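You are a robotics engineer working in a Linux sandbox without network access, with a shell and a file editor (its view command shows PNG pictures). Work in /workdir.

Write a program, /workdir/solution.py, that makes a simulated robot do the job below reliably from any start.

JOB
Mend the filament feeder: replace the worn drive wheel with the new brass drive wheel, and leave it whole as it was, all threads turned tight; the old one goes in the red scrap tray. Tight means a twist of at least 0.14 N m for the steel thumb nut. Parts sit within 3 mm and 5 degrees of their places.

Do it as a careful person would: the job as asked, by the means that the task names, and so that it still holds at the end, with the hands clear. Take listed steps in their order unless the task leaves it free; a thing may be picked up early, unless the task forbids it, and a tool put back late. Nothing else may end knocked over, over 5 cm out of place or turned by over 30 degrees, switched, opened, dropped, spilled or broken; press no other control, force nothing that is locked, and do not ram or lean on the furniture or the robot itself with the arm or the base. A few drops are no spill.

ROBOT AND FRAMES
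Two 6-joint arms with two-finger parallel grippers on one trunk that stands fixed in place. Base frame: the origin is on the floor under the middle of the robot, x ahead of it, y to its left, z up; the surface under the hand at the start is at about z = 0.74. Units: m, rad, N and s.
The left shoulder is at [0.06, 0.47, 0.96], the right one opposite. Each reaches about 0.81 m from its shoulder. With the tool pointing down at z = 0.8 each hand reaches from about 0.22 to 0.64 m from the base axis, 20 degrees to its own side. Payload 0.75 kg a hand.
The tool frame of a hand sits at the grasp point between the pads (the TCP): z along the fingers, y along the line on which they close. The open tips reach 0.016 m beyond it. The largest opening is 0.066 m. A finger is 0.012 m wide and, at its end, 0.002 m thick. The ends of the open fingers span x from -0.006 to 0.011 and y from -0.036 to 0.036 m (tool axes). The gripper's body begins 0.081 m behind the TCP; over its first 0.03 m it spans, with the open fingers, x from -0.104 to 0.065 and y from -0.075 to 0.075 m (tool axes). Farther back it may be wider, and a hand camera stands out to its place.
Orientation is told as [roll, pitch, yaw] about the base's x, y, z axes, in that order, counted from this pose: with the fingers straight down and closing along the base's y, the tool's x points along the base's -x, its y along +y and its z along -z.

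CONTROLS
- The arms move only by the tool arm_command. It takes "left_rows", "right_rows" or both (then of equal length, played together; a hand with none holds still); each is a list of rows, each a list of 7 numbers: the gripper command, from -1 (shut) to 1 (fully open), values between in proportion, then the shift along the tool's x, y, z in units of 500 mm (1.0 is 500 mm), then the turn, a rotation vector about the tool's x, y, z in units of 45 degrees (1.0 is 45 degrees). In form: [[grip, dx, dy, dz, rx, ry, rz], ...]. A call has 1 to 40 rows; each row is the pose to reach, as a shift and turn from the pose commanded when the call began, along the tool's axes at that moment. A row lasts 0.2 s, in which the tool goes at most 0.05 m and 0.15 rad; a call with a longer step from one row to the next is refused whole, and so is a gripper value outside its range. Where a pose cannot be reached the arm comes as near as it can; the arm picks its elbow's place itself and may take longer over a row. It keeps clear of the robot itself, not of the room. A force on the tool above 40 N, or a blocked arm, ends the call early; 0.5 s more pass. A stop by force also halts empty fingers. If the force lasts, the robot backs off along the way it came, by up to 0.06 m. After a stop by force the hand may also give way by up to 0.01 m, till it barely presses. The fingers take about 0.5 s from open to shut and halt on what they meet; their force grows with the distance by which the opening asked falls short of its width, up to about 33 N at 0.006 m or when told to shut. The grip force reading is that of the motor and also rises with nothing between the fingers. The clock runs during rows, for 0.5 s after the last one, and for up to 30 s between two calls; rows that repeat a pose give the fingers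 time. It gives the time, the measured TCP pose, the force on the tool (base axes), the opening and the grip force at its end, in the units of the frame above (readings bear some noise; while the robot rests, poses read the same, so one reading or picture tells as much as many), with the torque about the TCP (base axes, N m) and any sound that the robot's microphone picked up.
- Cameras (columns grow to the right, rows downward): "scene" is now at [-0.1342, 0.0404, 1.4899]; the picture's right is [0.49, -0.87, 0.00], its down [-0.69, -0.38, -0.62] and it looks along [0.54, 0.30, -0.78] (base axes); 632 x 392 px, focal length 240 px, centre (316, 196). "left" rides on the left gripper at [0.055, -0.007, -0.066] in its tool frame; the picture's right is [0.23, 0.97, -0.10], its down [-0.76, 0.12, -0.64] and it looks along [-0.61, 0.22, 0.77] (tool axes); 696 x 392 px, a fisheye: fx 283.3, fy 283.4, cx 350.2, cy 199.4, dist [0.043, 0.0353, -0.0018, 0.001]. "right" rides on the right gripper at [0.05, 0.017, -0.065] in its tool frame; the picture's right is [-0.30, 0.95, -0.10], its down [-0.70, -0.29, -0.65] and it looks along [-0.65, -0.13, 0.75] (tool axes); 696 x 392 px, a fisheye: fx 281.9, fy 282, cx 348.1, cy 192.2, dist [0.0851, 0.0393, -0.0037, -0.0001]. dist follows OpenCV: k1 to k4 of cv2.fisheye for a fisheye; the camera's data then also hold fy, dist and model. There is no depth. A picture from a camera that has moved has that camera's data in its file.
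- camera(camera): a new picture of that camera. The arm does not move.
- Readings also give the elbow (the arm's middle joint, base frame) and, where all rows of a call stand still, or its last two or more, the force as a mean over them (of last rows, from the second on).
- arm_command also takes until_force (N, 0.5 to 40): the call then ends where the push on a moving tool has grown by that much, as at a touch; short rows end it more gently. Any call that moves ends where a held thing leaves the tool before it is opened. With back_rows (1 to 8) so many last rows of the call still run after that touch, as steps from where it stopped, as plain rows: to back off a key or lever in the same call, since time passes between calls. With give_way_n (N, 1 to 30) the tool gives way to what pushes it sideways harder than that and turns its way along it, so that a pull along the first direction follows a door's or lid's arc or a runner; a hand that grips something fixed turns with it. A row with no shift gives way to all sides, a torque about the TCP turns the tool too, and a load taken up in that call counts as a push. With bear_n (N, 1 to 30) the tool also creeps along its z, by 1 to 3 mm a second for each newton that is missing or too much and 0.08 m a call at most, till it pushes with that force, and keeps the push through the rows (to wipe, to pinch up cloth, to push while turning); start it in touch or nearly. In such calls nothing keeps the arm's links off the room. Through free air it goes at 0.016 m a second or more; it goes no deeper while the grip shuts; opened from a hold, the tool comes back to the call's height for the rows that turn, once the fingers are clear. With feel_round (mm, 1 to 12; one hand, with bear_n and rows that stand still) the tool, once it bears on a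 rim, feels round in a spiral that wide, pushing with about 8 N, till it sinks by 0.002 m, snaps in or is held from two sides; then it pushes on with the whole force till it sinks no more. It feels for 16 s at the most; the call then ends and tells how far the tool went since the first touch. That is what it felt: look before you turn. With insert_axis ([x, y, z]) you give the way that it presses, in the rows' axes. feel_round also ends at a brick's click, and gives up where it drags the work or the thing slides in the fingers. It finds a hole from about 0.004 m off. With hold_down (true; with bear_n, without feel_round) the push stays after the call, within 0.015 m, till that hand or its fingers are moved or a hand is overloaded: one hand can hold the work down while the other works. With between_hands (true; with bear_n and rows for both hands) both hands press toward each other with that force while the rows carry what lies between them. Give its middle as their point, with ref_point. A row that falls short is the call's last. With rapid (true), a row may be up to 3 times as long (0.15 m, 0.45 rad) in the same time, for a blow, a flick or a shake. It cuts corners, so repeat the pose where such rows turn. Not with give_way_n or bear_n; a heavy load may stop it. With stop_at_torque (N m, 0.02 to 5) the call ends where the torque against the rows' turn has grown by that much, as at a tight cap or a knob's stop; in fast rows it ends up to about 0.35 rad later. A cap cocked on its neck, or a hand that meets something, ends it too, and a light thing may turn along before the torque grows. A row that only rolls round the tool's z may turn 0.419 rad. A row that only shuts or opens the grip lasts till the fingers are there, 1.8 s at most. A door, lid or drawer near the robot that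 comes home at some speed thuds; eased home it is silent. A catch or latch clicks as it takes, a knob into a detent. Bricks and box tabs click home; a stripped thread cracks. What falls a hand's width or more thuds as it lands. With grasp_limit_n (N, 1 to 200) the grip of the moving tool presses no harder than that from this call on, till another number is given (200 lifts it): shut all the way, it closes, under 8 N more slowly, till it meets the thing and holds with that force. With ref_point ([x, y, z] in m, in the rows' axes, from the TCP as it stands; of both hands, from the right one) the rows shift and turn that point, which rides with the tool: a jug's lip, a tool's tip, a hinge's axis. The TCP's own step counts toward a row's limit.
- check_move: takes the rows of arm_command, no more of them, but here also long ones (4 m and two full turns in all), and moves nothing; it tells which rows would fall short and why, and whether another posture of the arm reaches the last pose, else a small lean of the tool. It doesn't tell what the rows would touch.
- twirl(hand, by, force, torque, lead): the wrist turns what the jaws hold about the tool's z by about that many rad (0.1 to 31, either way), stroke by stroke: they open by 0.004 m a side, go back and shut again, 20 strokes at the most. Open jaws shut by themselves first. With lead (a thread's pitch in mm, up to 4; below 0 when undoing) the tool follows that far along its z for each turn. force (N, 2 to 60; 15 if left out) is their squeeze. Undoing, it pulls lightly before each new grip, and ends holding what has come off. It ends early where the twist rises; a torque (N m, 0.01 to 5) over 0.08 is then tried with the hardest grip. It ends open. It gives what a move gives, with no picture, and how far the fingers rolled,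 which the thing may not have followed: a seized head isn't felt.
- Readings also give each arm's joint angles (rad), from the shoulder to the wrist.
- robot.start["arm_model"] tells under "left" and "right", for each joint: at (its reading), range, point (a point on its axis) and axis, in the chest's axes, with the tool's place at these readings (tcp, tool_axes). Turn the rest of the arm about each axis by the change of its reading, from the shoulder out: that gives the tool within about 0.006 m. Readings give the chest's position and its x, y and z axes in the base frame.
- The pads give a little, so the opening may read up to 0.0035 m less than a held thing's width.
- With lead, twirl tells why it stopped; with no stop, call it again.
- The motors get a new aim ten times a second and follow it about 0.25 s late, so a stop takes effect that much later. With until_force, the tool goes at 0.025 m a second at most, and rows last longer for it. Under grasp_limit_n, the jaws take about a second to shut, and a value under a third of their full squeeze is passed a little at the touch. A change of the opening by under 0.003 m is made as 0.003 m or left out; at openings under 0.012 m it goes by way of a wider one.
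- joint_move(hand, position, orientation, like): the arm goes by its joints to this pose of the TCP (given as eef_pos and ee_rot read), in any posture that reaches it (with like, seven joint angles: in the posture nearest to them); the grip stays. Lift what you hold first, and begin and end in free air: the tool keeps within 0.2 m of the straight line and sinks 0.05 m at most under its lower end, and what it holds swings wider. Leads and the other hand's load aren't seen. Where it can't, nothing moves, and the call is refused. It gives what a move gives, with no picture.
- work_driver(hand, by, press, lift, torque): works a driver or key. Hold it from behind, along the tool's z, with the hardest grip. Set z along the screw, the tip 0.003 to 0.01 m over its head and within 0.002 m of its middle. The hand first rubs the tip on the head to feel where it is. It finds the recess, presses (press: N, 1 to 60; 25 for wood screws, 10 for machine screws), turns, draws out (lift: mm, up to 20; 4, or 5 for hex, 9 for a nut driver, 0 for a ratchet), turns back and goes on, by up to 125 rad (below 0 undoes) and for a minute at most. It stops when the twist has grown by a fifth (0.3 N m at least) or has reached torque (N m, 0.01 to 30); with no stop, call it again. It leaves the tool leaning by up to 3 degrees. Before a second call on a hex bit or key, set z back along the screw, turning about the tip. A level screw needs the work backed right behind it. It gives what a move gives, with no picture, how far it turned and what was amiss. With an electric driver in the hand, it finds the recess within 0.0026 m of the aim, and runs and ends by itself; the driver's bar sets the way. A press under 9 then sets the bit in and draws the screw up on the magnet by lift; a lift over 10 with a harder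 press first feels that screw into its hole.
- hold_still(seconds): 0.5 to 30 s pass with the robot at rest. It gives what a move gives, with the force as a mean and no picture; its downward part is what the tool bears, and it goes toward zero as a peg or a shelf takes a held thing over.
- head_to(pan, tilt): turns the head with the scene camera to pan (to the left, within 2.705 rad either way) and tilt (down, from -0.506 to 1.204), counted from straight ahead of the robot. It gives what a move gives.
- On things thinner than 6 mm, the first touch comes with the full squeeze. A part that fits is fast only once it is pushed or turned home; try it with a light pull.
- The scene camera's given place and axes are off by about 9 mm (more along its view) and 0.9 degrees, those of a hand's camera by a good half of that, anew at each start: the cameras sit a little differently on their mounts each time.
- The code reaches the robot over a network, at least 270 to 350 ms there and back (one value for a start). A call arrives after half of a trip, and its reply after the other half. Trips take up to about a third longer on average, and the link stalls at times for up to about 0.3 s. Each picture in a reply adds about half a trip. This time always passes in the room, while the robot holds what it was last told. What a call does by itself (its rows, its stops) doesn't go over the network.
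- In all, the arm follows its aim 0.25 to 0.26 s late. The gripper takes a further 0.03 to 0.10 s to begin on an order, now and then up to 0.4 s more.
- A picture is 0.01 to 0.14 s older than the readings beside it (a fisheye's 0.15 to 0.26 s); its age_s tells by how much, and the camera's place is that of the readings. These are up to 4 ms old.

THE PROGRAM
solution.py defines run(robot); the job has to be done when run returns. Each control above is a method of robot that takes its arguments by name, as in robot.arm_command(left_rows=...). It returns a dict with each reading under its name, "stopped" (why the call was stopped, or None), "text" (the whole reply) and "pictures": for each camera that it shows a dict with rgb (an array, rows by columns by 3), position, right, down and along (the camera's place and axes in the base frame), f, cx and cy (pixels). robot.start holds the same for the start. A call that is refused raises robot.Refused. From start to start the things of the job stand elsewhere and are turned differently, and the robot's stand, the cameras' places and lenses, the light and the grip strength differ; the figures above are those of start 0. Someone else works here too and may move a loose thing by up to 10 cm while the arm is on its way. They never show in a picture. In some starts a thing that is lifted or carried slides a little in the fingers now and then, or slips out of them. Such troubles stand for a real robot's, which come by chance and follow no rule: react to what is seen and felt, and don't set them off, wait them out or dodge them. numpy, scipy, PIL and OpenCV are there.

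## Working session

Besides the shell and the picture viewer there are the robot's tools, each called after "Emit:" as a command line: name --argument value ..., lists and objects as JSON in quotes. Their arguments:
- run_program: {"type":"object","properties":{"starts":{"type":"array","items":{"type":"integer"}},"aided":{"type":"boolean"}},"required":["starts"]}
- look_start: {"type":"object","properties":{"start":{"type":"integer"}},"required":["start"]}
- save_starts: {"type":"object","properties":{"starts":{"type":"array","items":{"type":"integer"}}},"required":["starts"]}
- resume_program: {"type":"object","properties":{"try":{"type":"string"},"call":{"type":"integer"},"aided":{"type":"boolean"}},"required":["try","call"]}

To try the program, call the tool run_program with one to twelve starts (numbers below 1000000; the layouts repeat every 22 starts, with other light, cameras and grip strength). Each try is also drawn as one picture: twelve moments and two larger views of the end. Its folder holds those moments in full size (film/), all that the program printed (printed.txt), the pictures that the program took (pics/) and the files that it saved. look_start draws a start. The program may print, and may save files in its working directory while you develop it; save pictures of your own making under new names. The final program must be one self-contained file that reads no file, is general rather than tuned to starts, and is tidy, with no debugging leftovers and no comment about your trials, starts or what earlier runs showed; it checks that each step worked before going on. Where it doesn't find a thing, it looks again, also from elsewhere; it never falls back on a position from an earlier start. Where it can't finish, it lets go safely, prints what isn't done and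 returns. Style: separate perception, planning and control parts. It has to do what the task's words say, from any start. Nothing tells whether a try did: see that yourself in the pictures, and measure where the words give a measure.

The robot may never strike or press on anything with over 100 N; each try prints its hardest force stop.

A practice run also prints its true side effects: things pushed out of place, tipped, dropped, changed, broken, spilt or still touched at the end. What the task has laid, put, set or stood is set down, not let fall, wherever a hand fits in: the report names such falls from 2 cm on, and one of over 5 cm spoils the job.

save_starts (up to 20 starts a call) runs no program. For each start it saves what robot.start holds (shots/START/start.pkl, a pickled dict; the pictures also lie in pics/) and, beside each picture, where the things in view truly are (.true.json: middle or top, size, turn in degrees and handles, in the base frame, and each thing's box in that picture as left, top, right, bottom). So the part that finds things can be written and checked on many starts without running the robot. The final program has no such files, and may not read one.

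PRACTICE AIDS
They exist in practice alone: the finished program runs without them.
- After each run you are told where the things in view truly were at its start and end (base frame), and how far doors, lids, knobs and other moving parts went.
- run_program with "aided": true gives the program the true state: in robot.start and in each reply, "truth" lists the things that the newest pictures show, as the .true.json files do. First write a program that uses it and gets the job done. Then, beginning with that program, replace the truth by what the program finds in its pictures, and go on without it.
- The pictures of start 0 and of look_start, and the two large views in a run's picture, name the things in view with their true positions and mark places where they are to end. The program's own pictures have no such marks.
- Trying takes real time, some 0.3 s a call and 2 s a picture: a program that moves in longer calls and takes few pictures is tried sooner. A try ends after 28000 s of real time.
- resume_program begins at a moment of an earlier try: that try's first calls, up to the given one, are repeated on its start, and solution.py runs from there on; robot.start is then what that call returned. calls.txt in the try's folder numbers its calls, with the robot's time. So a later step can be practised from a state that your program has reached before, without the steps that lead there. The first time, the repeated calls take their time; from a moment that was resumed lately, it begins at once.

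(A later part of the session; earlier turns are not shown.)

View /tmp/m.png

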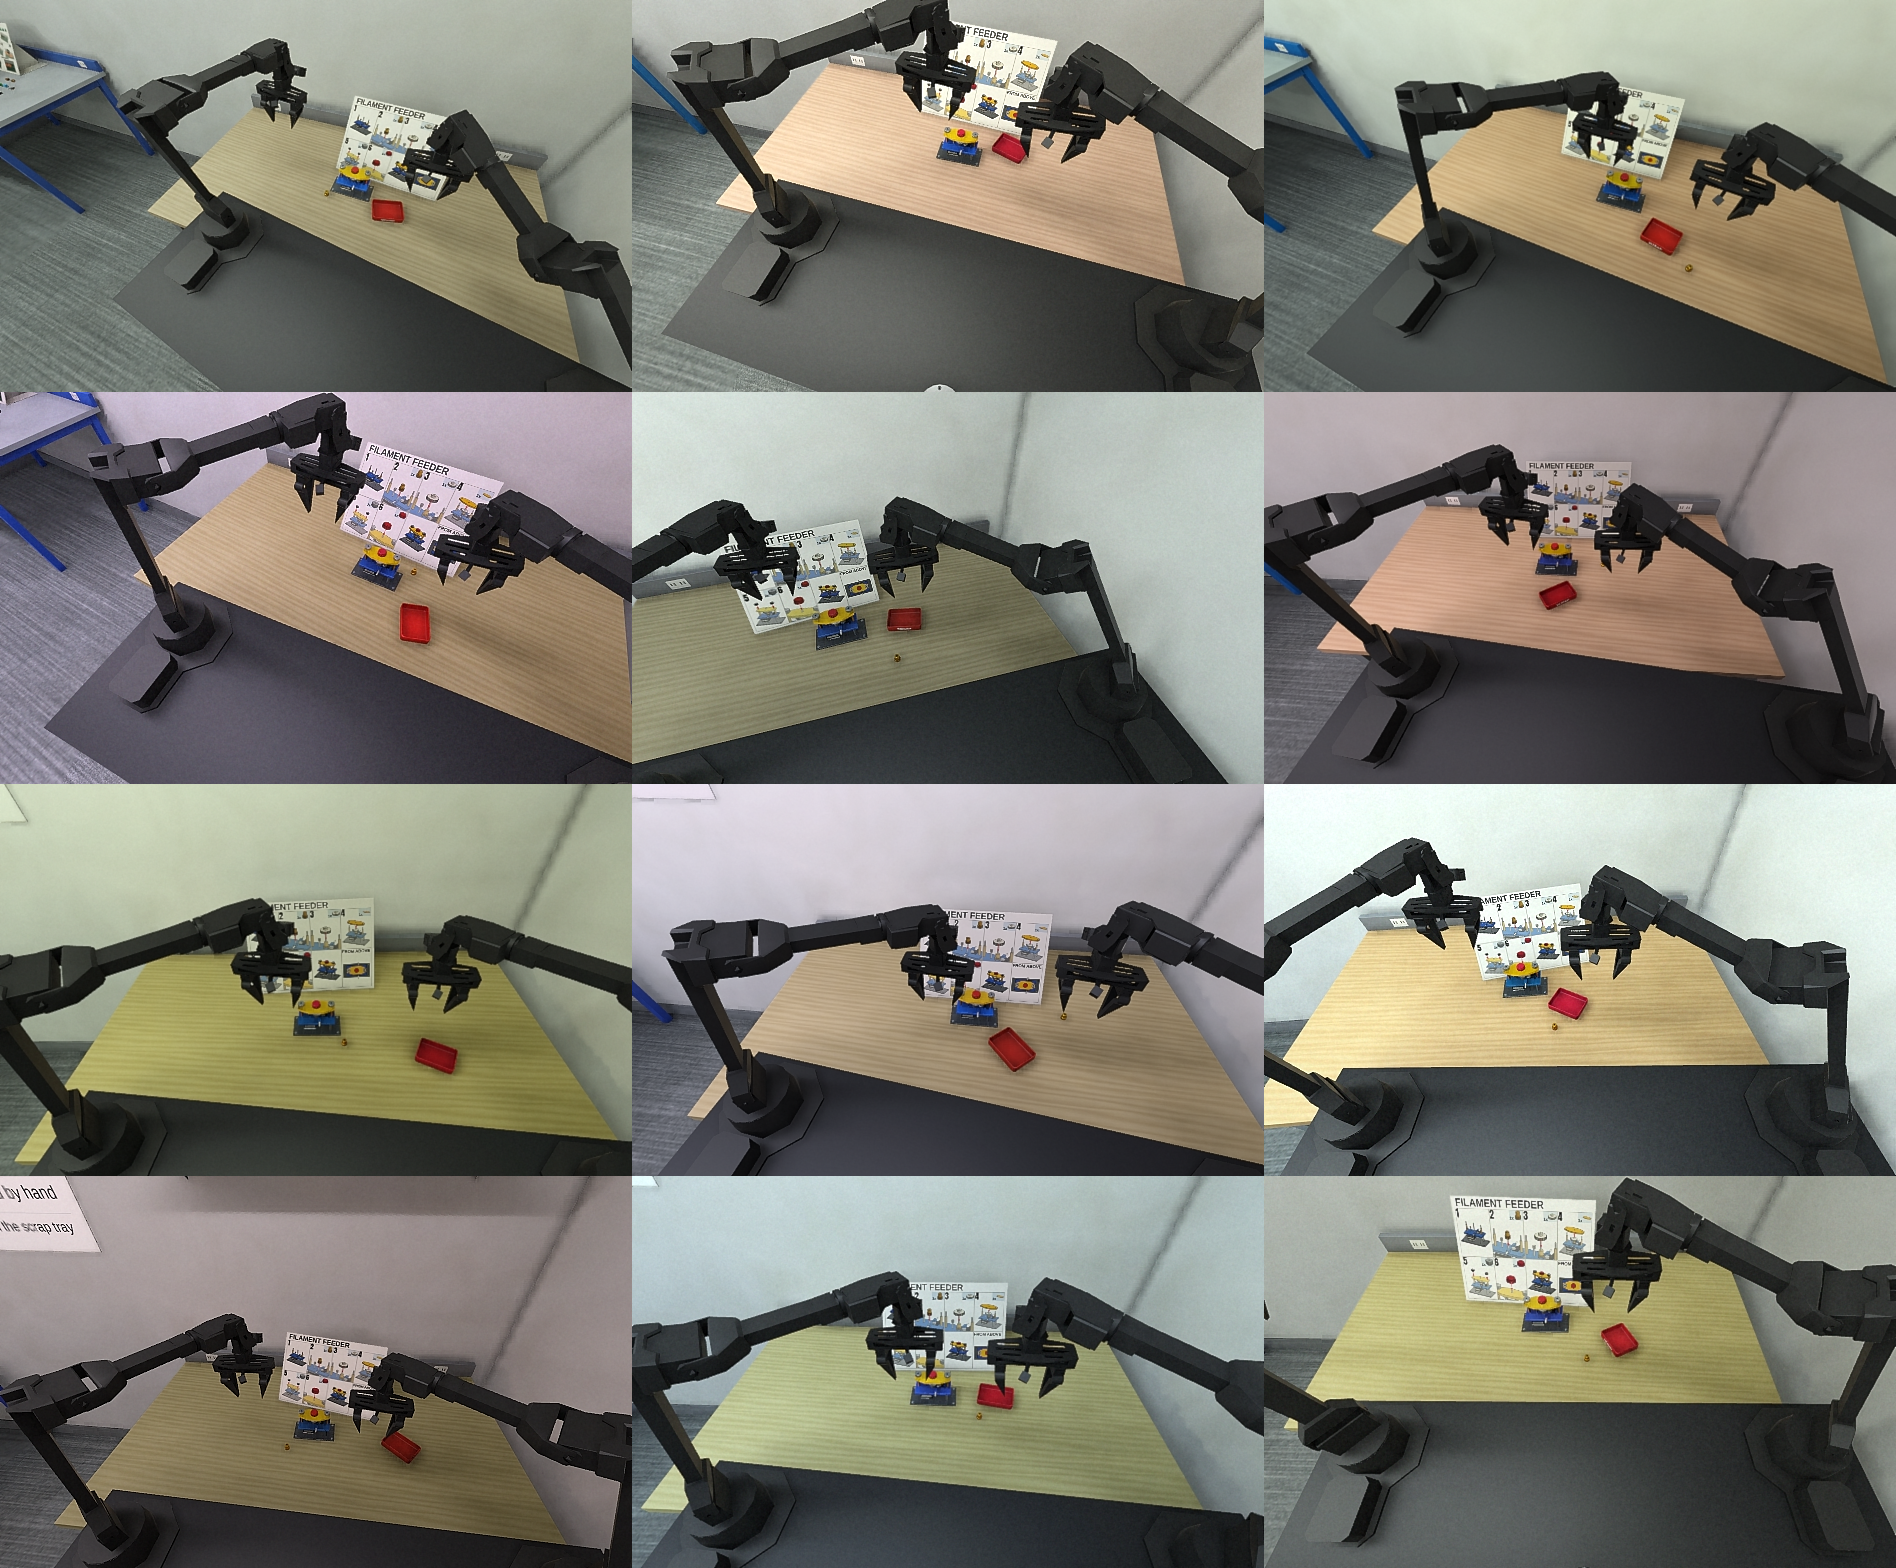

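```bash
mkdir -p /workdir/dev; cd /workdir; cat > dev/base.py <<'E'
import numpy as np, cv2, pickle, time
from scipy.spatial.transform import Rotation as Rot
R0=np.diag([-1.,1.,-1.])
def rpy2R(r): return Rot.from_euler('xyz',r).as_matrix()@R0
def R2rpy(R): return Rot.from_matrix(R@R0.T).as_euler('xyz')
def pose(r,h): return np.array(r[h+'_eef_pos'],float),rpy2R(r[h+'_ee_rot'])
class Arm:
    def __init__(s,robot,h):
        s.robot=robot;s.h=h;s.r=robot.start;s.p,s.R=pose(s.r,h);s.g=1.0
    def rows(s,p,R,g,step=0.04,astep=0.13,hold=0):
        d=s.R.T@(np.array(p)-s.p); w=Rot.from_matrix(s.R.T@R).as_rotvec()
        n=max(1,int(np.ceil(max(np.linalg.norm(d)/step,np.linalg.norm(w)/astep))))
        rows=[[g]+list(d*k/n/0.5)+list(w*k/n/(np.pi/4)) for k in range(1,n+1)]
        return [[float(x) for x in r] for r in rows+[rows[-1]]*hold]
    def go(s,p,R=None,g=None,step=0.04,hold=1,**kw):
        R=s.R if R is None else R; g=s.g if g is None else g
        rows=s.rows(p,R,g,step=step,hold=hold)
        r=s.robot.arm_command(**{s.h+'_rows':rows},**kw)
        s.r=r;s.p=np.array(p,float);s.R=R;s.g=g
        mp,mR=pose(r,s.h)
        print(s.h,'t',r['time'],'cmd',np.round(p,4),'err',np.round((mp-s.p)*1000,1),'rot',np.round(np.degrees(Rot.from_matrix(mR@R.T).as_rotvec()),2),'F',r[s.h+'_ft_force'],'T',r[s.h+'_wrist_torque'],'gap',r[s.h+'_finger_gap'],r['stopped'],list(r.get('pictures',{})))
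        return r
def find(r,name): return [t for t in r['truth'] if t['name']==name]
E
cat > dev/e1.py <<'E'
def run(robot):
    print(robot.start['truth'])
    print([m for m in dir(robot) if not m.startswith('_')])
    r=robot.head_to(pan=0.6,tilt=0.2); print(r['text'], list(r['pictures']))
    r=robot.camera(camera='scene'); print(r['text'], r.keys())
    L=Arm(robot,'left'); Rr=Arm(robot,'right')
    Rr.go([0.3,-0.3,1.05],rpy2R([0,0,0]))
    print(Rr.r['text'])
    L.go([0.42,0.15,1.0],rpy2R([0,-0.5,-0.2]))
    robot.camera(camera='left')
    L.go([0.50,0.2,0.98],rpy2R([0,-0.6,-0.2]))
    robot.camera(camera='left')
    L.go([0.50,0.05,0.98],rpy2R([0,-0.6,-0.2]))
    robot.camera(camera='left')
    L.go([0.42,0.228,0.92],rpy2R([0,0,0]))
    robot.camera(camera='left')
    L.go([0.479,0.228,0.90],rpy2R([0,0,0]))
    robot.camera(camera='left')
    L.go([0.479,0.228,0.87],rpy2R([0,0,0]))
    robot.camera(camera='left')
    L.go([0.479,0.228,0.92],rpy2R([0,0,0]))
    L.go([0.38,0.228,0.92],rpy2R([0,0,0]))
    L.go([0.40,0.228,0.80],rpy2R([0,-0.5,0]))
    robot.camera(camera='left')
    L.go([0.38,0.228,0.92],rpy2R([0,0,0]))
    L.go([0.405,0.305,0.80],rpy2R([0,0,0]))
    robot.camera(camera='left')
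    L.go([0.38,0.35,1.0],rpy2R([0,0,0]))
E
cat dev/base.py dev/e1.py > solution.py
```

```text
(no output)
```

Emit:
run_program --starts '[0]' --aided true

```text
start 0: the program ran to its end; ended at 31 s after 23 calls; force stops 0; side effects: none; picture: runs/002_start0/film.png
truly, at the start (base frame, m): brass drive wheel middle [0.405, 0.305, 0.751], turned -143.0 degrees; white gear middle [0.479, 0.228, 0.824], turned -83.0 degrees; feeder cover middle [0.479, 0.228, 0.837], turned -83.0 degrees; steel thumb nut middle [0.474, 0.275, 0.848], turned 58.0 degrees; steel thumb nut middle [0.485, 0.18, 0.849], turned 144.0 degrees; red hand wheel middle [0.479, 0.228, 0.849], turned -83.0 degrees; worn drive wheel middle [0.479, 0.228, 0.805], turned -83.0 degrees; scrap top [0.434, 0.068, 0.744], turned -68.0 degrees; red scrap tray middle [0.434, 0.068, 0.752], turned -68.0 degrees; leaflet middle [0.658, 0.133, 0.871], turned -88.0 degrees
truly, at the end (base frame, m): brass drive wheel middle [0.405, 0.305, 0.751], turned -143.0 degrees; white gear middle [0.479, 0.228, 0.824], turned -83.0 degrees; feeder cover middle [0.479, 0.228, 0.837], turned -83.0 degrees; steel thumb nut middle [0.474, 0.275, 0.848], turned 58.0 degrees; steel thumb nut middle [0.485, 0.18, 0.849], turned 144.0 degrees; red hand wheel middle [0.479, 0.228, 0.849], turned -83.0 degrees; worn drive wheel middle [0.479, 0.228, 0.805], turned -83.0 degrees; scrap top [0.434, 0.068, 0.744], turned -68.0 degrees; red scrap tray middle [0.434, 0.068, 0.752], turned -68.0 degrees; leaflet middle [0.658, 0.133, 0.871], turned -88.0 degrees
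 0.07, -0.08] gap 0.066 None []
time: 4.9
left_eef_pos: [0.3793, 0.4493, 1.0516]
left_ee_rot: [0.002, 0.021, 0.0]
left_ft_force: [0.0, 0.4, -0.5]
left_wrist_torque: [-0.03, -0.01, -0.01]
left_finger_gap: 0.066
left_gripper_force: 0.0
left_joint angles: [0.065, -0.115, 0.0, 1.731, -0.002, 1.546, 0.065]
left_elbow: [0.0851, 0.468, 1.2651]
right_eef_pos: [0.2994, -0.2995, 1.0499]
right_ee_rot: [0.011, 0.002, -0.005]
right_ft_force: [2.9, 3.5, 1.9]
right_wrist_torque: [0.02, 0.07, -0.08]
right_finger_gap: 0.066
right_gripper_force: 0.1
right_joint angles: [0.613, -0.216, 0.0, 1.841, 0.009, 1.513, 0.616]
right_elbow: [0.055, -0.474, 1.2659]
right joints allow a turn about the tool's z of: [2.443, -3.665]
chest position: [-0.0, -0.0001, 0.9599]
chest axes: [[1.0, 0.0, 0.0], [0.0, 1.0, 0.0], [0.0, 0.0, 1.0]]
head pan, tilt: [0.599, 0.201]
left t 7.7 cmd [0.42 0.15 1.  ] err [-1.3  4.3 -3.2] rot [ 1.2  0.1 -0. ] F [-2.7, 3.1, -0.4] T [0.07, 0.08, 0.0] gap 0.066 None []
left t 9.8 cmd [0.5  0.2  0.98] err [0.  0.1 1.9] rot [ 0.35 -0.42  0.24] F [-0.8, 1.4, 2.3] T [0.05, 0.09, 0.04] gap 0.066 None []
left t 12.2 cmd [0.5  0.05 0.98] err [-0.3  3.5 -5.3] rot [ 1.17  0.05 -0.14] F [-5.1, 6.5, -1.1] T [-0.05, 0.0, -0.06] gap 0.066 None []
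left t 14.9 cmd [0.42  0.228 0.92 ] err [ 2.9  0.  -5.8] rot [1.09 0.29 0.28] F [5.2, -3.7, -1.4] T [-0.02, -0.09, 0.06] gap 0.066 None []
left t 16.8 cmd [0.479 0.228 0.9  ] err [-1.7  2.3 -0.9] rot [0.92 0.17 0.29] F [-6.0, 2.8, -0.6] T [0.02, -0.03, 0.08] gap 0.066 None []
left t 18.6 cmd [0.479 0.228 0.87 ] err [ 2.1 -0.1  4.9] rot [ 0.4  -0.51  0.23] F [0.9, -0.7, 1.4] T [0.05, 0.03, 0.05] gap 0.066 None []
left t 20.5 cmd [0.479 0.228 0.92 ] err [ -1.9   2.6 -13.5] rot [1.6  1.38 0.27] F [-0.5, 0.2, -3.1] T [0.02, -0.08, 0.04] gap 0.066 None []
left t 22.1 cmd [0.38  0.228 0.92 ] err [ 2.3  1.9 -4.7] rot [ 1.09  0.4  -0.  ] F [4.4, -3.0, -0.5] T [0.07, 0.05, -0.06] gap 0.066 None []
left t 24.0 cmd [0.4   0.228 0.8  ] err [6.3 2.6 3.8] rot [ 0.35 -0.69  0.31] F [0.1, -0.2, 1.7] T [0.11, -0.02, 0.01] gap 0.066 None []
left t 26.3 cmd [0.38  0.228 0.92 ] err [-2.1  2.7 -8.3] rot [ 1.49  0.4  -0.23] F [-1.8, 0.5, -2.1] T [0.01, -0.06, 0.06] gap 0.066 None []
left t 28.1 cmd [0.405 0.305 0.8  ] err [ 3.4 -0.7  3.9] rot [ 0.4  -0.57  0.  ] F [0.2, -1.0, 2.6] T [0.01, 0.09, 0.02] gap 0.066 None []
left t 30.9 cmd [0.38 0.35 1.  ] err [-2.9  0.3 -6.8] rot [ 0.98  0.97 -0.24] F [-0.3, -0.9, -3.0] T [0.04, -0.11, 0.07] gap 0.066 None []
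```

```bash
cd /workdir; ls -R runs/002_start0; head -c 5000 runs/002_start0/printed.txt; cat runs/002_start0/calls.txt
```

```text
runs/002_start0:
calls.txt
film
film.png
pics
printed.txt
solution.py

runs/002_start0/film:
00_0s.png
01_2s.png
02_2s.png
03_8s.png
04_8s.png
05_15s.png
06_15s.png
07_20s.png
08_20s.png
09_26s.png
10_26s.png
11_31s.png

runs/002_start0/pics:
000_left.json
000_left.png
000_right.json
000_right.png
000_scene.json
000_scene.png
002_scene.json
002_scene.png
006_left.json
006_left.png
008_left.json
008_left.png
010_left.json
010_left.png
013_left.json
013_left.png
015_left.json
015_left.png
017_left.json
017_left.png
022_left.json
022_left.png
026_left.json
026_left.png
[{'name': 'brass drive wheel', 'centre': [0.405, 0.305, 0.751], 'size': [0.018, 0.018, 0.022], 'yaw': -143.0, 'tilt': 0, 'foot_top_z': [0.74, 0.762]}, {'name': 'white gear', 'centre': [0.479, 0.228, 0.824], 'size': [0.035, 0.035, 0.016], 'yaw': -83.0, 'tilt': 0, 'foot_top_z': [0.816, 0.832]}, {'name': 'feeder cover', 'centre': [0.479, 0.228, 0.837], 'size': [0.118, 0.05, 0.008], 'yaw': -83.0, 'tilt': 0, 'foot_top_z': [0.833, 0.841]}, {'name': 'steel thumb nut', 'centre': [0.474, 0.275, 0.848], 'size': [0.021, 0.021, 0.014], 'yaw': 58.0, 'tilt': 0, 'foot_top_z': [0.841, 0.855]}, {'name': 'steel thumb nut', 'centre': [0.485, 0.18, 0.849], 'size': [0.021, 0.021, 0.014], 'yaw': 144.0, 'tilt': 0, 'foot_top_z': [0.842, 0.856]}, {'name': 'red hand wheel', 'centre': [0.479, 0.228, 0.849], 'size': [0.028, 0.028, 0.014], 'yaw': -83.0, 'tilt': 0, 'foot_top_z': [0.842, 0.856]}, {'name': 'worn drive wheel', 'centre': [0.479, 0.228, 0.805], 'size': [0.018, 0.018, 0.022], 'yaw': -83.0, 'tilt': 0, 'foot_top_z': [0.794, 0.816]}, {'name': 'scrap', 'top': [0.434, 0.068, 0.744], 'size': [0.105, 0.078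], 'yaw': -68.0}, {'name': 'red scrap tray', 'centre': [0.434, 0.068, 0.752], 'size': [0.111, 0.084, 0.025], 'yaw': -68.0, 'tilt': 0, 'foot_top_z': [0.74, 0.765]}, {'name': 'leaflet', 'centre': [0.658, 0.133, 0.871], 'size': [0.415, 0.19, 0.262], 'yaw': -88.0, 'tilt': 0, 'foot_top_z': [0.74, 1.002]}]
['Refused', 'start']
time: 1.6
left_eef_pos: [0.3793, 0.4493, 1.0516]
left_ee_rot: [0.002, 0.021, 0.0]
left_ft_force: [-1.6, 1.5, -1.6]
left_wrist_torque: [-0.04, 0.0, -0.05]
left_finger_gap: 0.066
left_gripper_force: 0.0
left_joint angles: [0.065, -0.115, 0.0, 1.731, -0.002, 1.546, 0.065]
left_elbow: [0.0851, 0.468, 1.2651]
right_eef_pos: [0.3515, -0.0031, 1.0038]
right_ee_rot: [-0.013, 0.009, 0.012]
right_ft_force: [1.9, 2.7, 1.1]
right_wrist_torque: [-0.05, 0.06, 0.0]
right_finger_gap: 0.066
right_gripper_force: 0.1
right_joint angles: [1.012, 0.901, 0.0, 0.318, 0.0, 1.939, 1.0]
right_elbow: [0.204, -0.2388, 1.1]
chest position: [-0.0, -0.0001, 0.9599]
chest axes: [[1.0, 0.0, 0.0], [0.0, 1.0, 0.0], [0.0, 0.0, 1.0]]
head pan, tilt: [0.599, 0.202] []
taken dict_keys(['stopped', 'text', 'taken', 'truth', 'pictures'])
right t 4.9 cmd [ 0.3  -0.3   1.05] err [-0.6  0.5 -0.1] rot [ 0.63  0.11 -0.29] F [2.9, 3.5, 1.9] T [0.02, 0.07, -0.08] gap 0.066 None []
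time: 4.9
left_eef_pos: [0.3793, 0.4493, 1.0516]
left_ee_rot: [0.002, 0.021, 0.0]
left_ft_force: [0.0, 0.4, -0.5]
left_wrist_torque: [-0.03, -0.01, -0.01]
left_finger_gap: 0.066
left_gripper_force: 0.0
left_joint angles: [0.065, -0.115, 0.0, 1.731, -0.002, 1.546, 0.065]
left_elbow: [0.0851, 0.468, 1.2651]
right_eef_pos: [0.2994, -0.2995, 1.0499]
right_ee_rot: [0.011, 0.002, -0.005]
right_ft_force: [2.9, 3.5, 1.9]
right_wrist_torque: [0.02, 0.07, -0.08]
right_finger_gap: 0.066
right_gripper_force: 0.1
right_joint angles: [0.613, -0.216, 0.0, 1.841, 0.009, 1.513, 0.616]
right_elbow: [0.055, -0.474, 1.2659]
right joints allow a turn about the tool's z of: [2.443, -3.665]
chest position: [-0.0, -0.0001, 0.9599]
chest axes: [[1.0, 0.0, 0.0], [0.0, 1.0, 0.0], [0.0, 0.0, 1.0]]
head pan, tilt: [0.599, 0.201]
left t 7.7 cmd [0.42 0.15 1.  ] err [-1.3  4.3 -3.2] rot [ 1.2  0.1 -0. ] F [-2.7, 3.1, -0.4] T [0.07, 0.08, 0.0] gap 0.066 None []
left t 9.8 cmd [0.5  0.2  0.98] err [0.  0.1 1.9] rot [ 0.35 -0.42  0.24] F [-0.8, 1.4, 2.3] T [0.05, 0.09, 0.04] gap 0.066 None []
left t 12.2 cmd [0.5  0.05 0.98] err [-0.3  3.5 -5.3] rot [ 1.17  0.05 -0.14] F [-5.1, 6.5, -1.1] T [-0.05, 0.0, -0.06] gap 0.066 None []
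left t 14.9 cmd [0.42  0.228 0.92 ] err [ 2.9  0.  -5.8] rot [1.09 0.29 0.28] F [5.2, -3.7, -1.4] T [-0.02, -0.09, 0.06] gap 0.066 None []
left t 16.8 cmd [0.479 0.228 0.9  ] err [-1.7  2.3 -0.9] rot [0.92 0.17 0.29] F [-6.0, 2.8, -0.6] T [0.02, -0.03, 0.08] gap 0.066 None []
left t 18.6 cmd [0.479 0.228 0.87 ] err [ 2.1 -0.1  4.9] rot [ 0.4  -0.51  0.23] F [0.9, -0.7, 1.4] T [0.05, 0.03, 0.05] gap 0.066 None []
left t 20.5 cmd [0.479 0.228 0.92 ] err [ -1.9   2.6 -13.5] rot [1.6  1.38 0.27] F [-0.5, 0.2, -3.1] T [0.02, -0.08, 0.04] gap 0.066 None []
left t 22.1 cmd [0.38  0.228 0.92 ] err [ 2.3  1.9 -4.7] rot [ 1.09  0.4  -0.  ] F [4.4, -3.0, -0.5] T [0.07, 0.05, -0.06] gap 0.066 None []
left t 24.0 cmd [0.4   0.228 0.8  ] err [6.3 2.6 3.8] rot [ 0.35 -0.69  0.31] F [0.1, -0.2, 1.7] T [0.11, -0.02, 0.01] gap 0.066 None []
left t 26.3 cmd [0.38  0.228 0.92 ] err [-2.1  2.7 -8.3] rot [ 1.49  0.4  -0.23] F [-1.8, 0.5, -2.1] T [0.01, -0.06, 0.06] gap 0.066 None []
left t 28.1 cmd [0.405 0.305 0.8  ] err [ 3.4 -0.7  3.9] rot [ 0.4  -0.57  0.  ] F [0.2, -1.0, 2.6] T [0.01, 0.09, 0.02] gap 0.066 None []
left t 30.9 cmd [0.38 0.35 1.  ] err [-2.9  0.3 -6.8] rot [ 0.98  0.97 -0.24] F [-0.3, -0.9, -3.0] T [0.04, -0.11, 0.07] gap 0.066 None []
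1 1.6 s head_to
2 2.0 s camera
3 4.9 s arm_command
4 7.7 s arm_command
5 8.0 s camera
6 9.8 s arm_command
7 10.1 s camera
8 12.2 s arm_command
9 12.5 s camera
10 14.9 s arm_command
11 15.2 s camera
12 16.8 s arm_command
13 17.1 s camera
14 18.6 s arm_command
15 18.9 s camera
16 20.5 s arm_command
17 22.1 s arm_command
18 24.0 s arm_command
19 24.3 s camera
20 26.3 s arm_command
21 28.1 s arm_command
22 28.5 s camera
23 30.9 s arm_command
```

View /workdir/runs/002_start0/film.png

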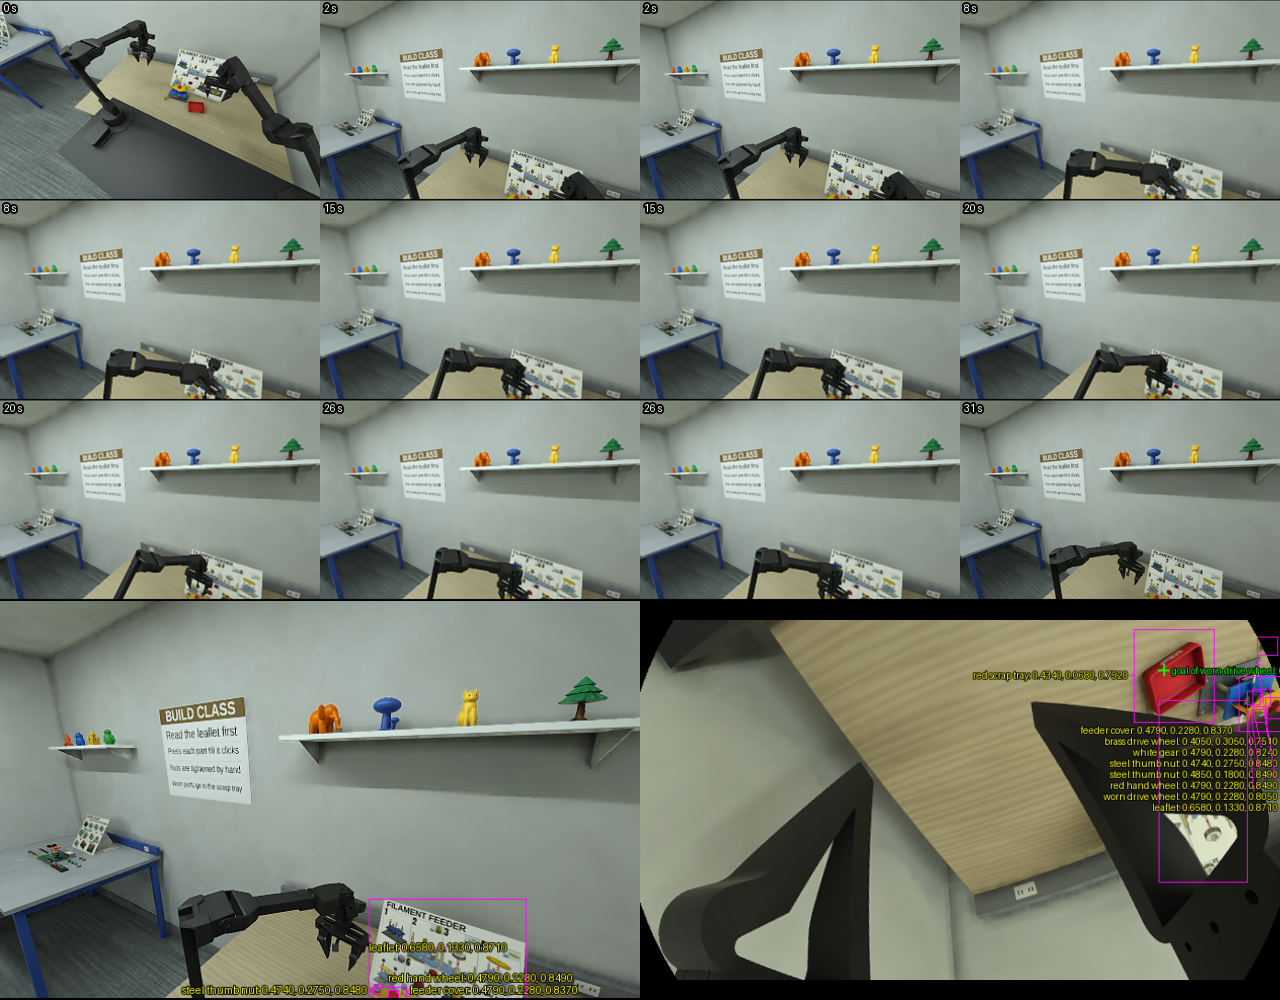

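```bash
cd /workdir; cat > dev/mont.py <<'E'
import sys,cv2,numpy as np,os
# mont.py out cols scale rot files...
out,cols,sc,rot=sys.argv[1],int(sys.argv[2]),float(sys.argv[3]),int(sys.argv[4])
ims=[]
for f in sys.argv[5:]:
    im=cv2.imread(f)
    if rot and 'scene' not in f: im=im[::-1,::-1].copy()
    if im.shape[1]==632: im=cv2.copyMakeBorder(im,0,0,0,64,cv2.BORDER_CONSTANT)
    im=cv2.resize(im,None,fx=sc,fy=sc,interpolation=cv2.INTER_CUBIC)
    cv2.putText(im,'/'.join(f.split('/')[-3:]).replace('pics/',''),(5,15),0,0.5,(0,255,255),1)
    ims.append(im)
H=max(i.shape[0] for i in ims);W=max(i.shape[1] for i in ims)
ims=[cv2.copyMakeBorder(i,0,H-i.shape[0],0,W-i.shape[1],cv2.BORDER_CONSTANT) for i in ims]
while len(ims)%cols: ims.append(np.zeros_like(ims[0]))
cv2.imwrite(out,np.vstack([np.hstack(ims[i:i+cols]) for i in range(0,len(ims),cols)]))
E
P=runs/002_start0/pics; python3 dev/mont.py /tmp/m.png 2 1.4 1 $P/006_left.png $P/008_left.png $P/010_left.png $P/013_left.png;  python3 dev/mont.py /tmp/m2.png 2 1.4 1 $P/015_left.png $P/017_left.png $P/022_left.png $P/026_left.png
```

```text
(no output)
```

View /tmp/m.png

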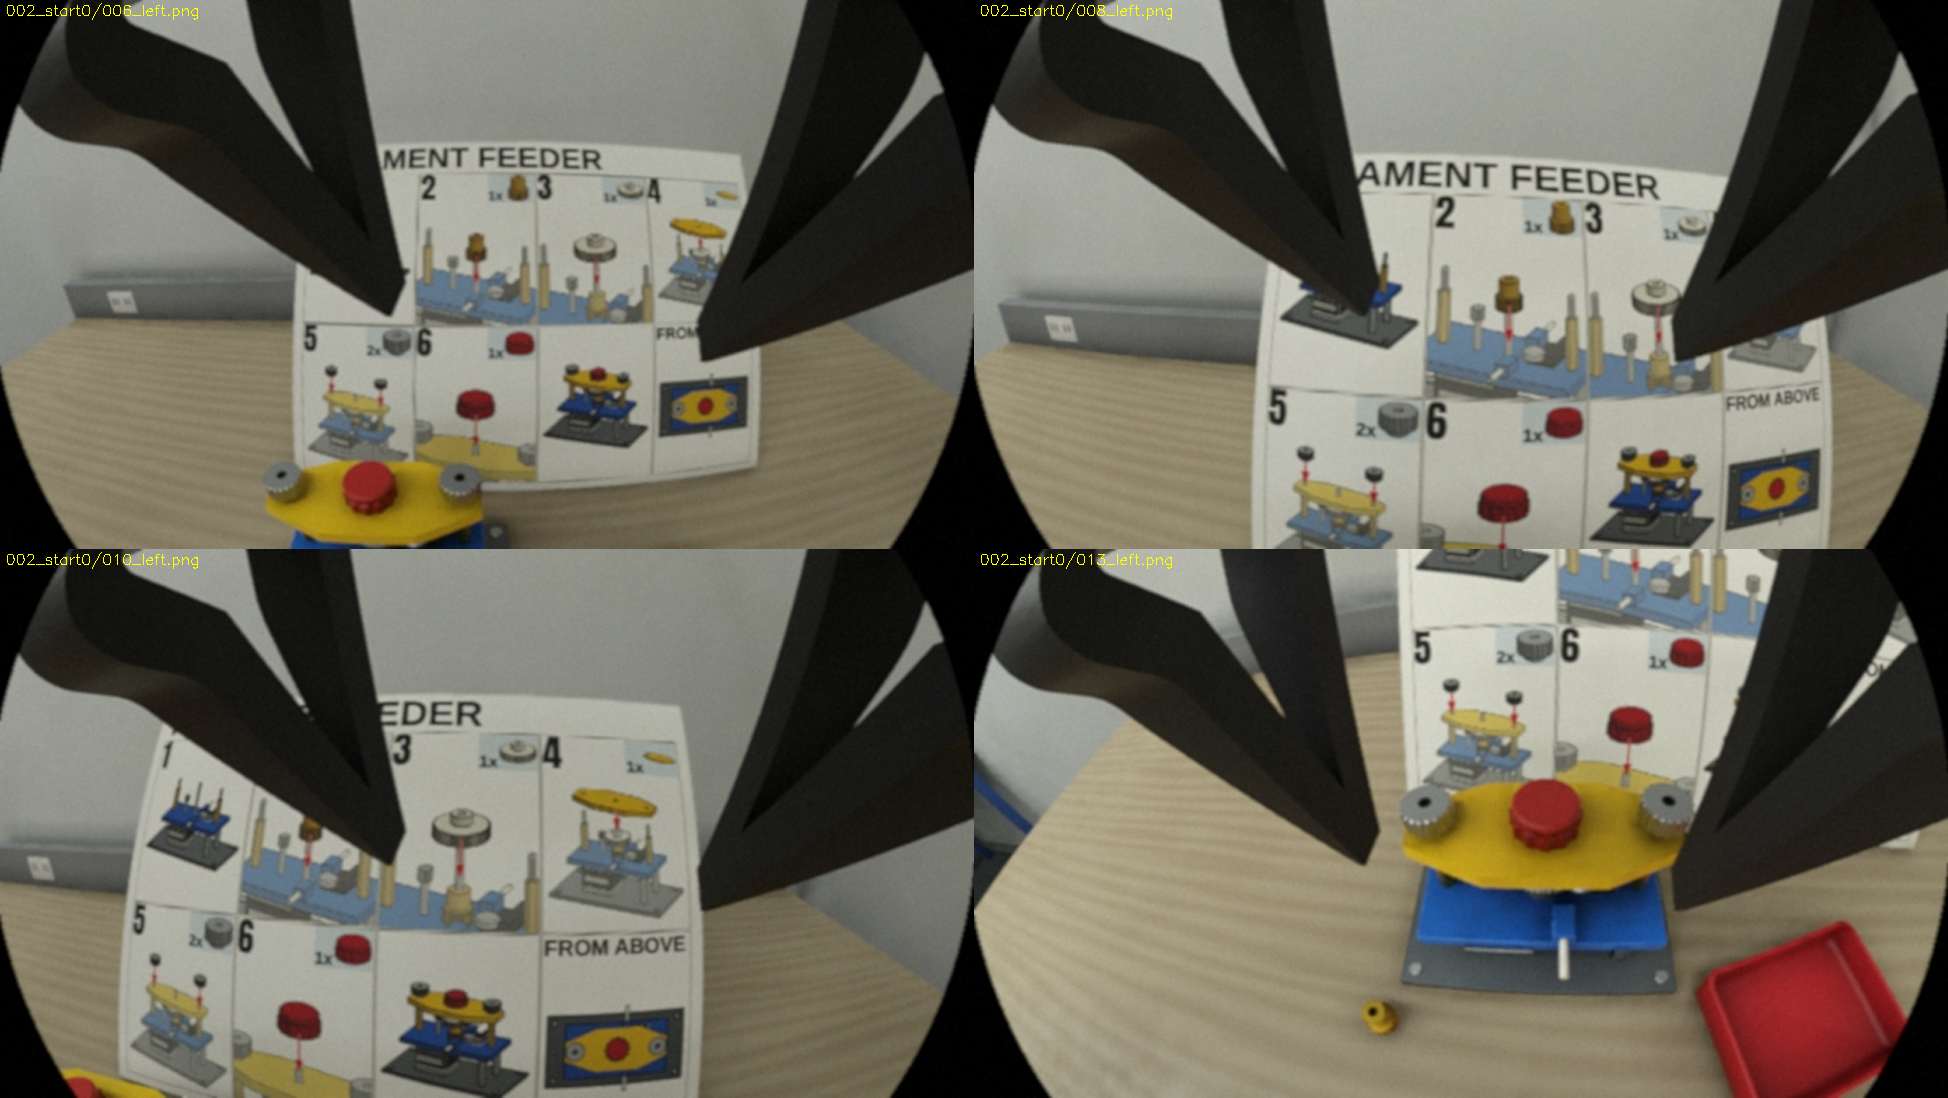

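View /tmp/m2.png

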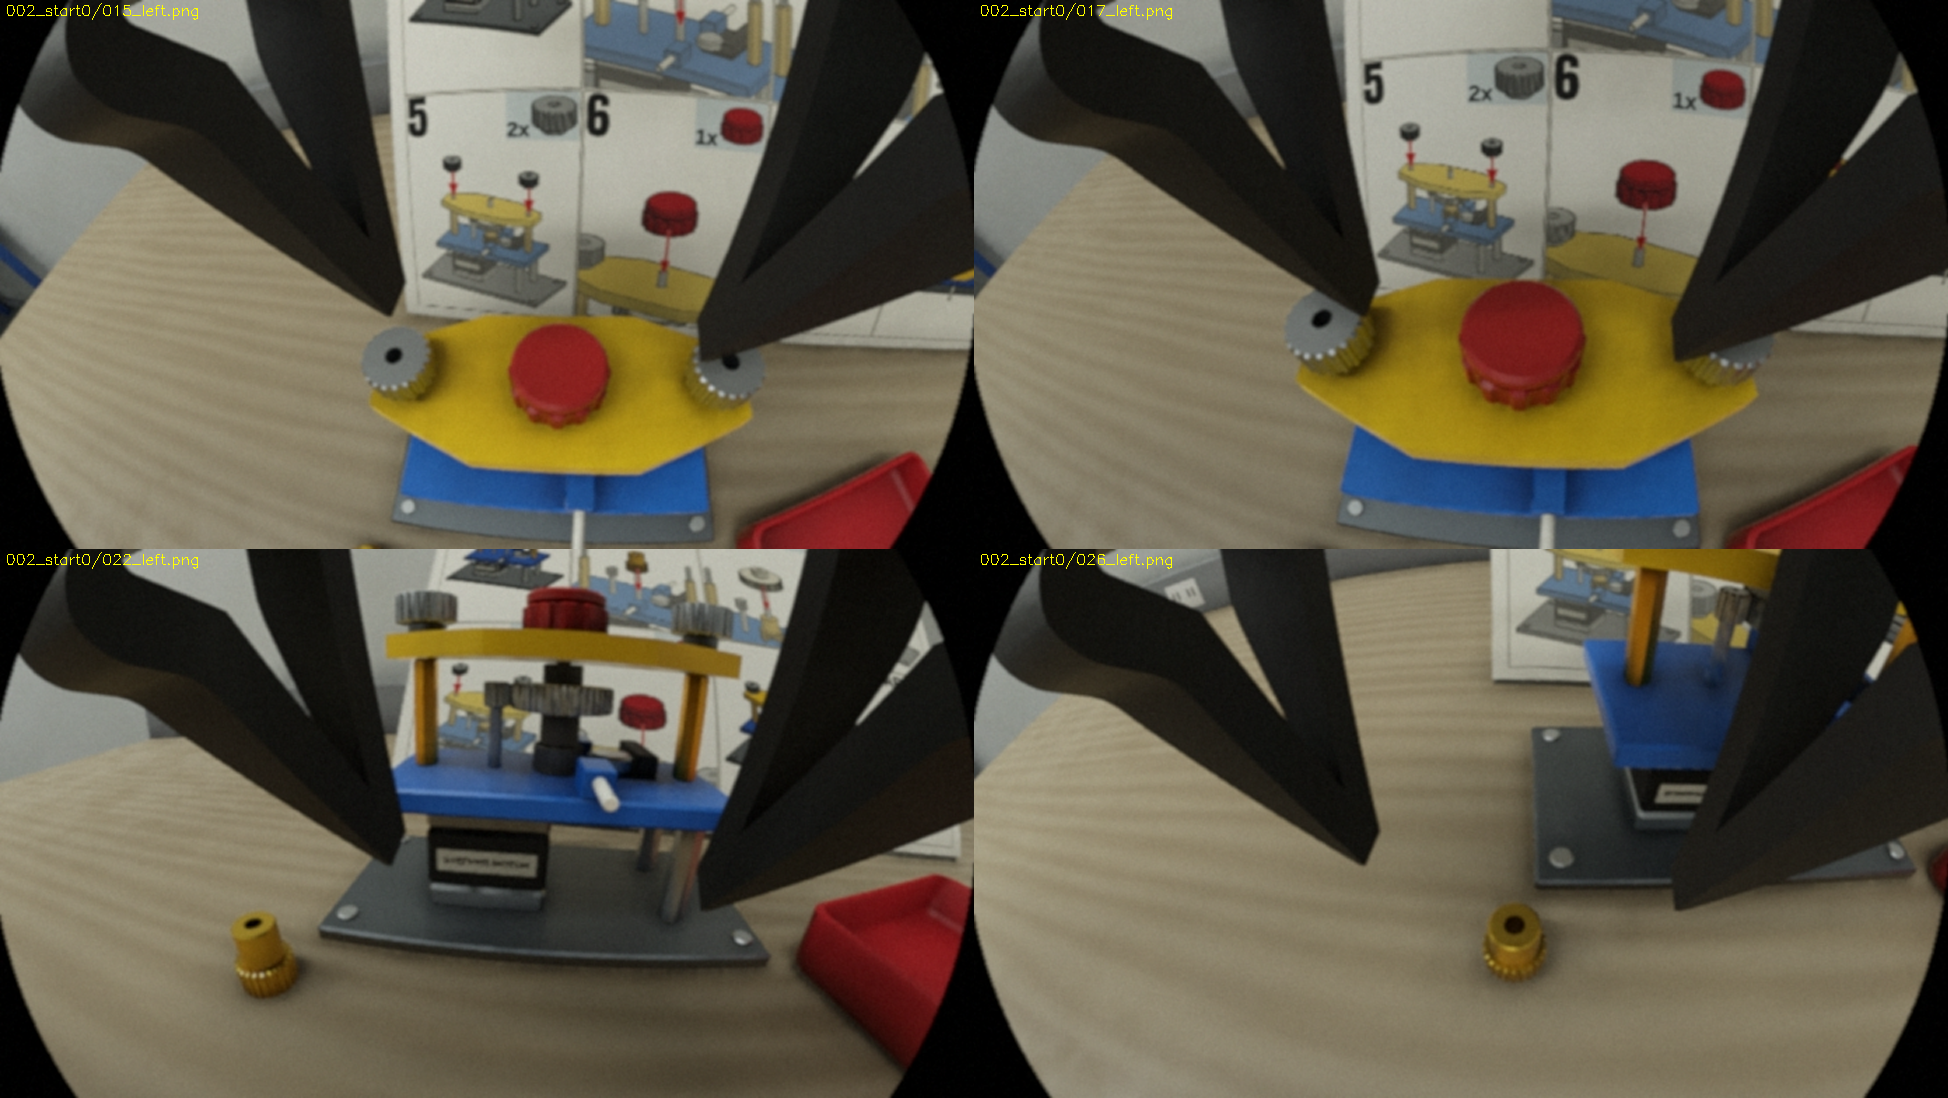

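```bash
cd /workdir; cat > dev/crop.py <<'E'
import sys,cv2,numpy as np
# crop.py out scale file x0 y0 x1 y1 (in rotated coords) ...
out=sys.argv[1];sc=float(sys.argv[2]);a=sys.argv[3:];ims=[]
for i in range(0,len(a),5):
    im=cv2.imread(a[i]); 
    if 'scene' not in a[i]: im=im[::-1,::-1]
    x0,y0,x1,y1=map(int,a[i+1:i+5]); ims.append(cv2.resize(im[y0:y1,x0:x1],None,fx=sc,fy=sc,interpolation=cv2.INTER_CUBIC))
H=max(i.shape[0] for i in ims)
cv2.imwrite(out,np.hstack([cv2.copyMakeBorder(i,0,H-i.shape[0],0,4,cv2.BORDER_CONSTANT) for i in ims]))
E
P=runs/002_start0/pics; python3 dev/crop.py /tmp/m.png 5 $P/022_left.png 260 10 560 220; python3 dev/crop.py /tmp/m2.png 4 $P/010_left.png 90 120 520 392
```

```text
(no output)
```

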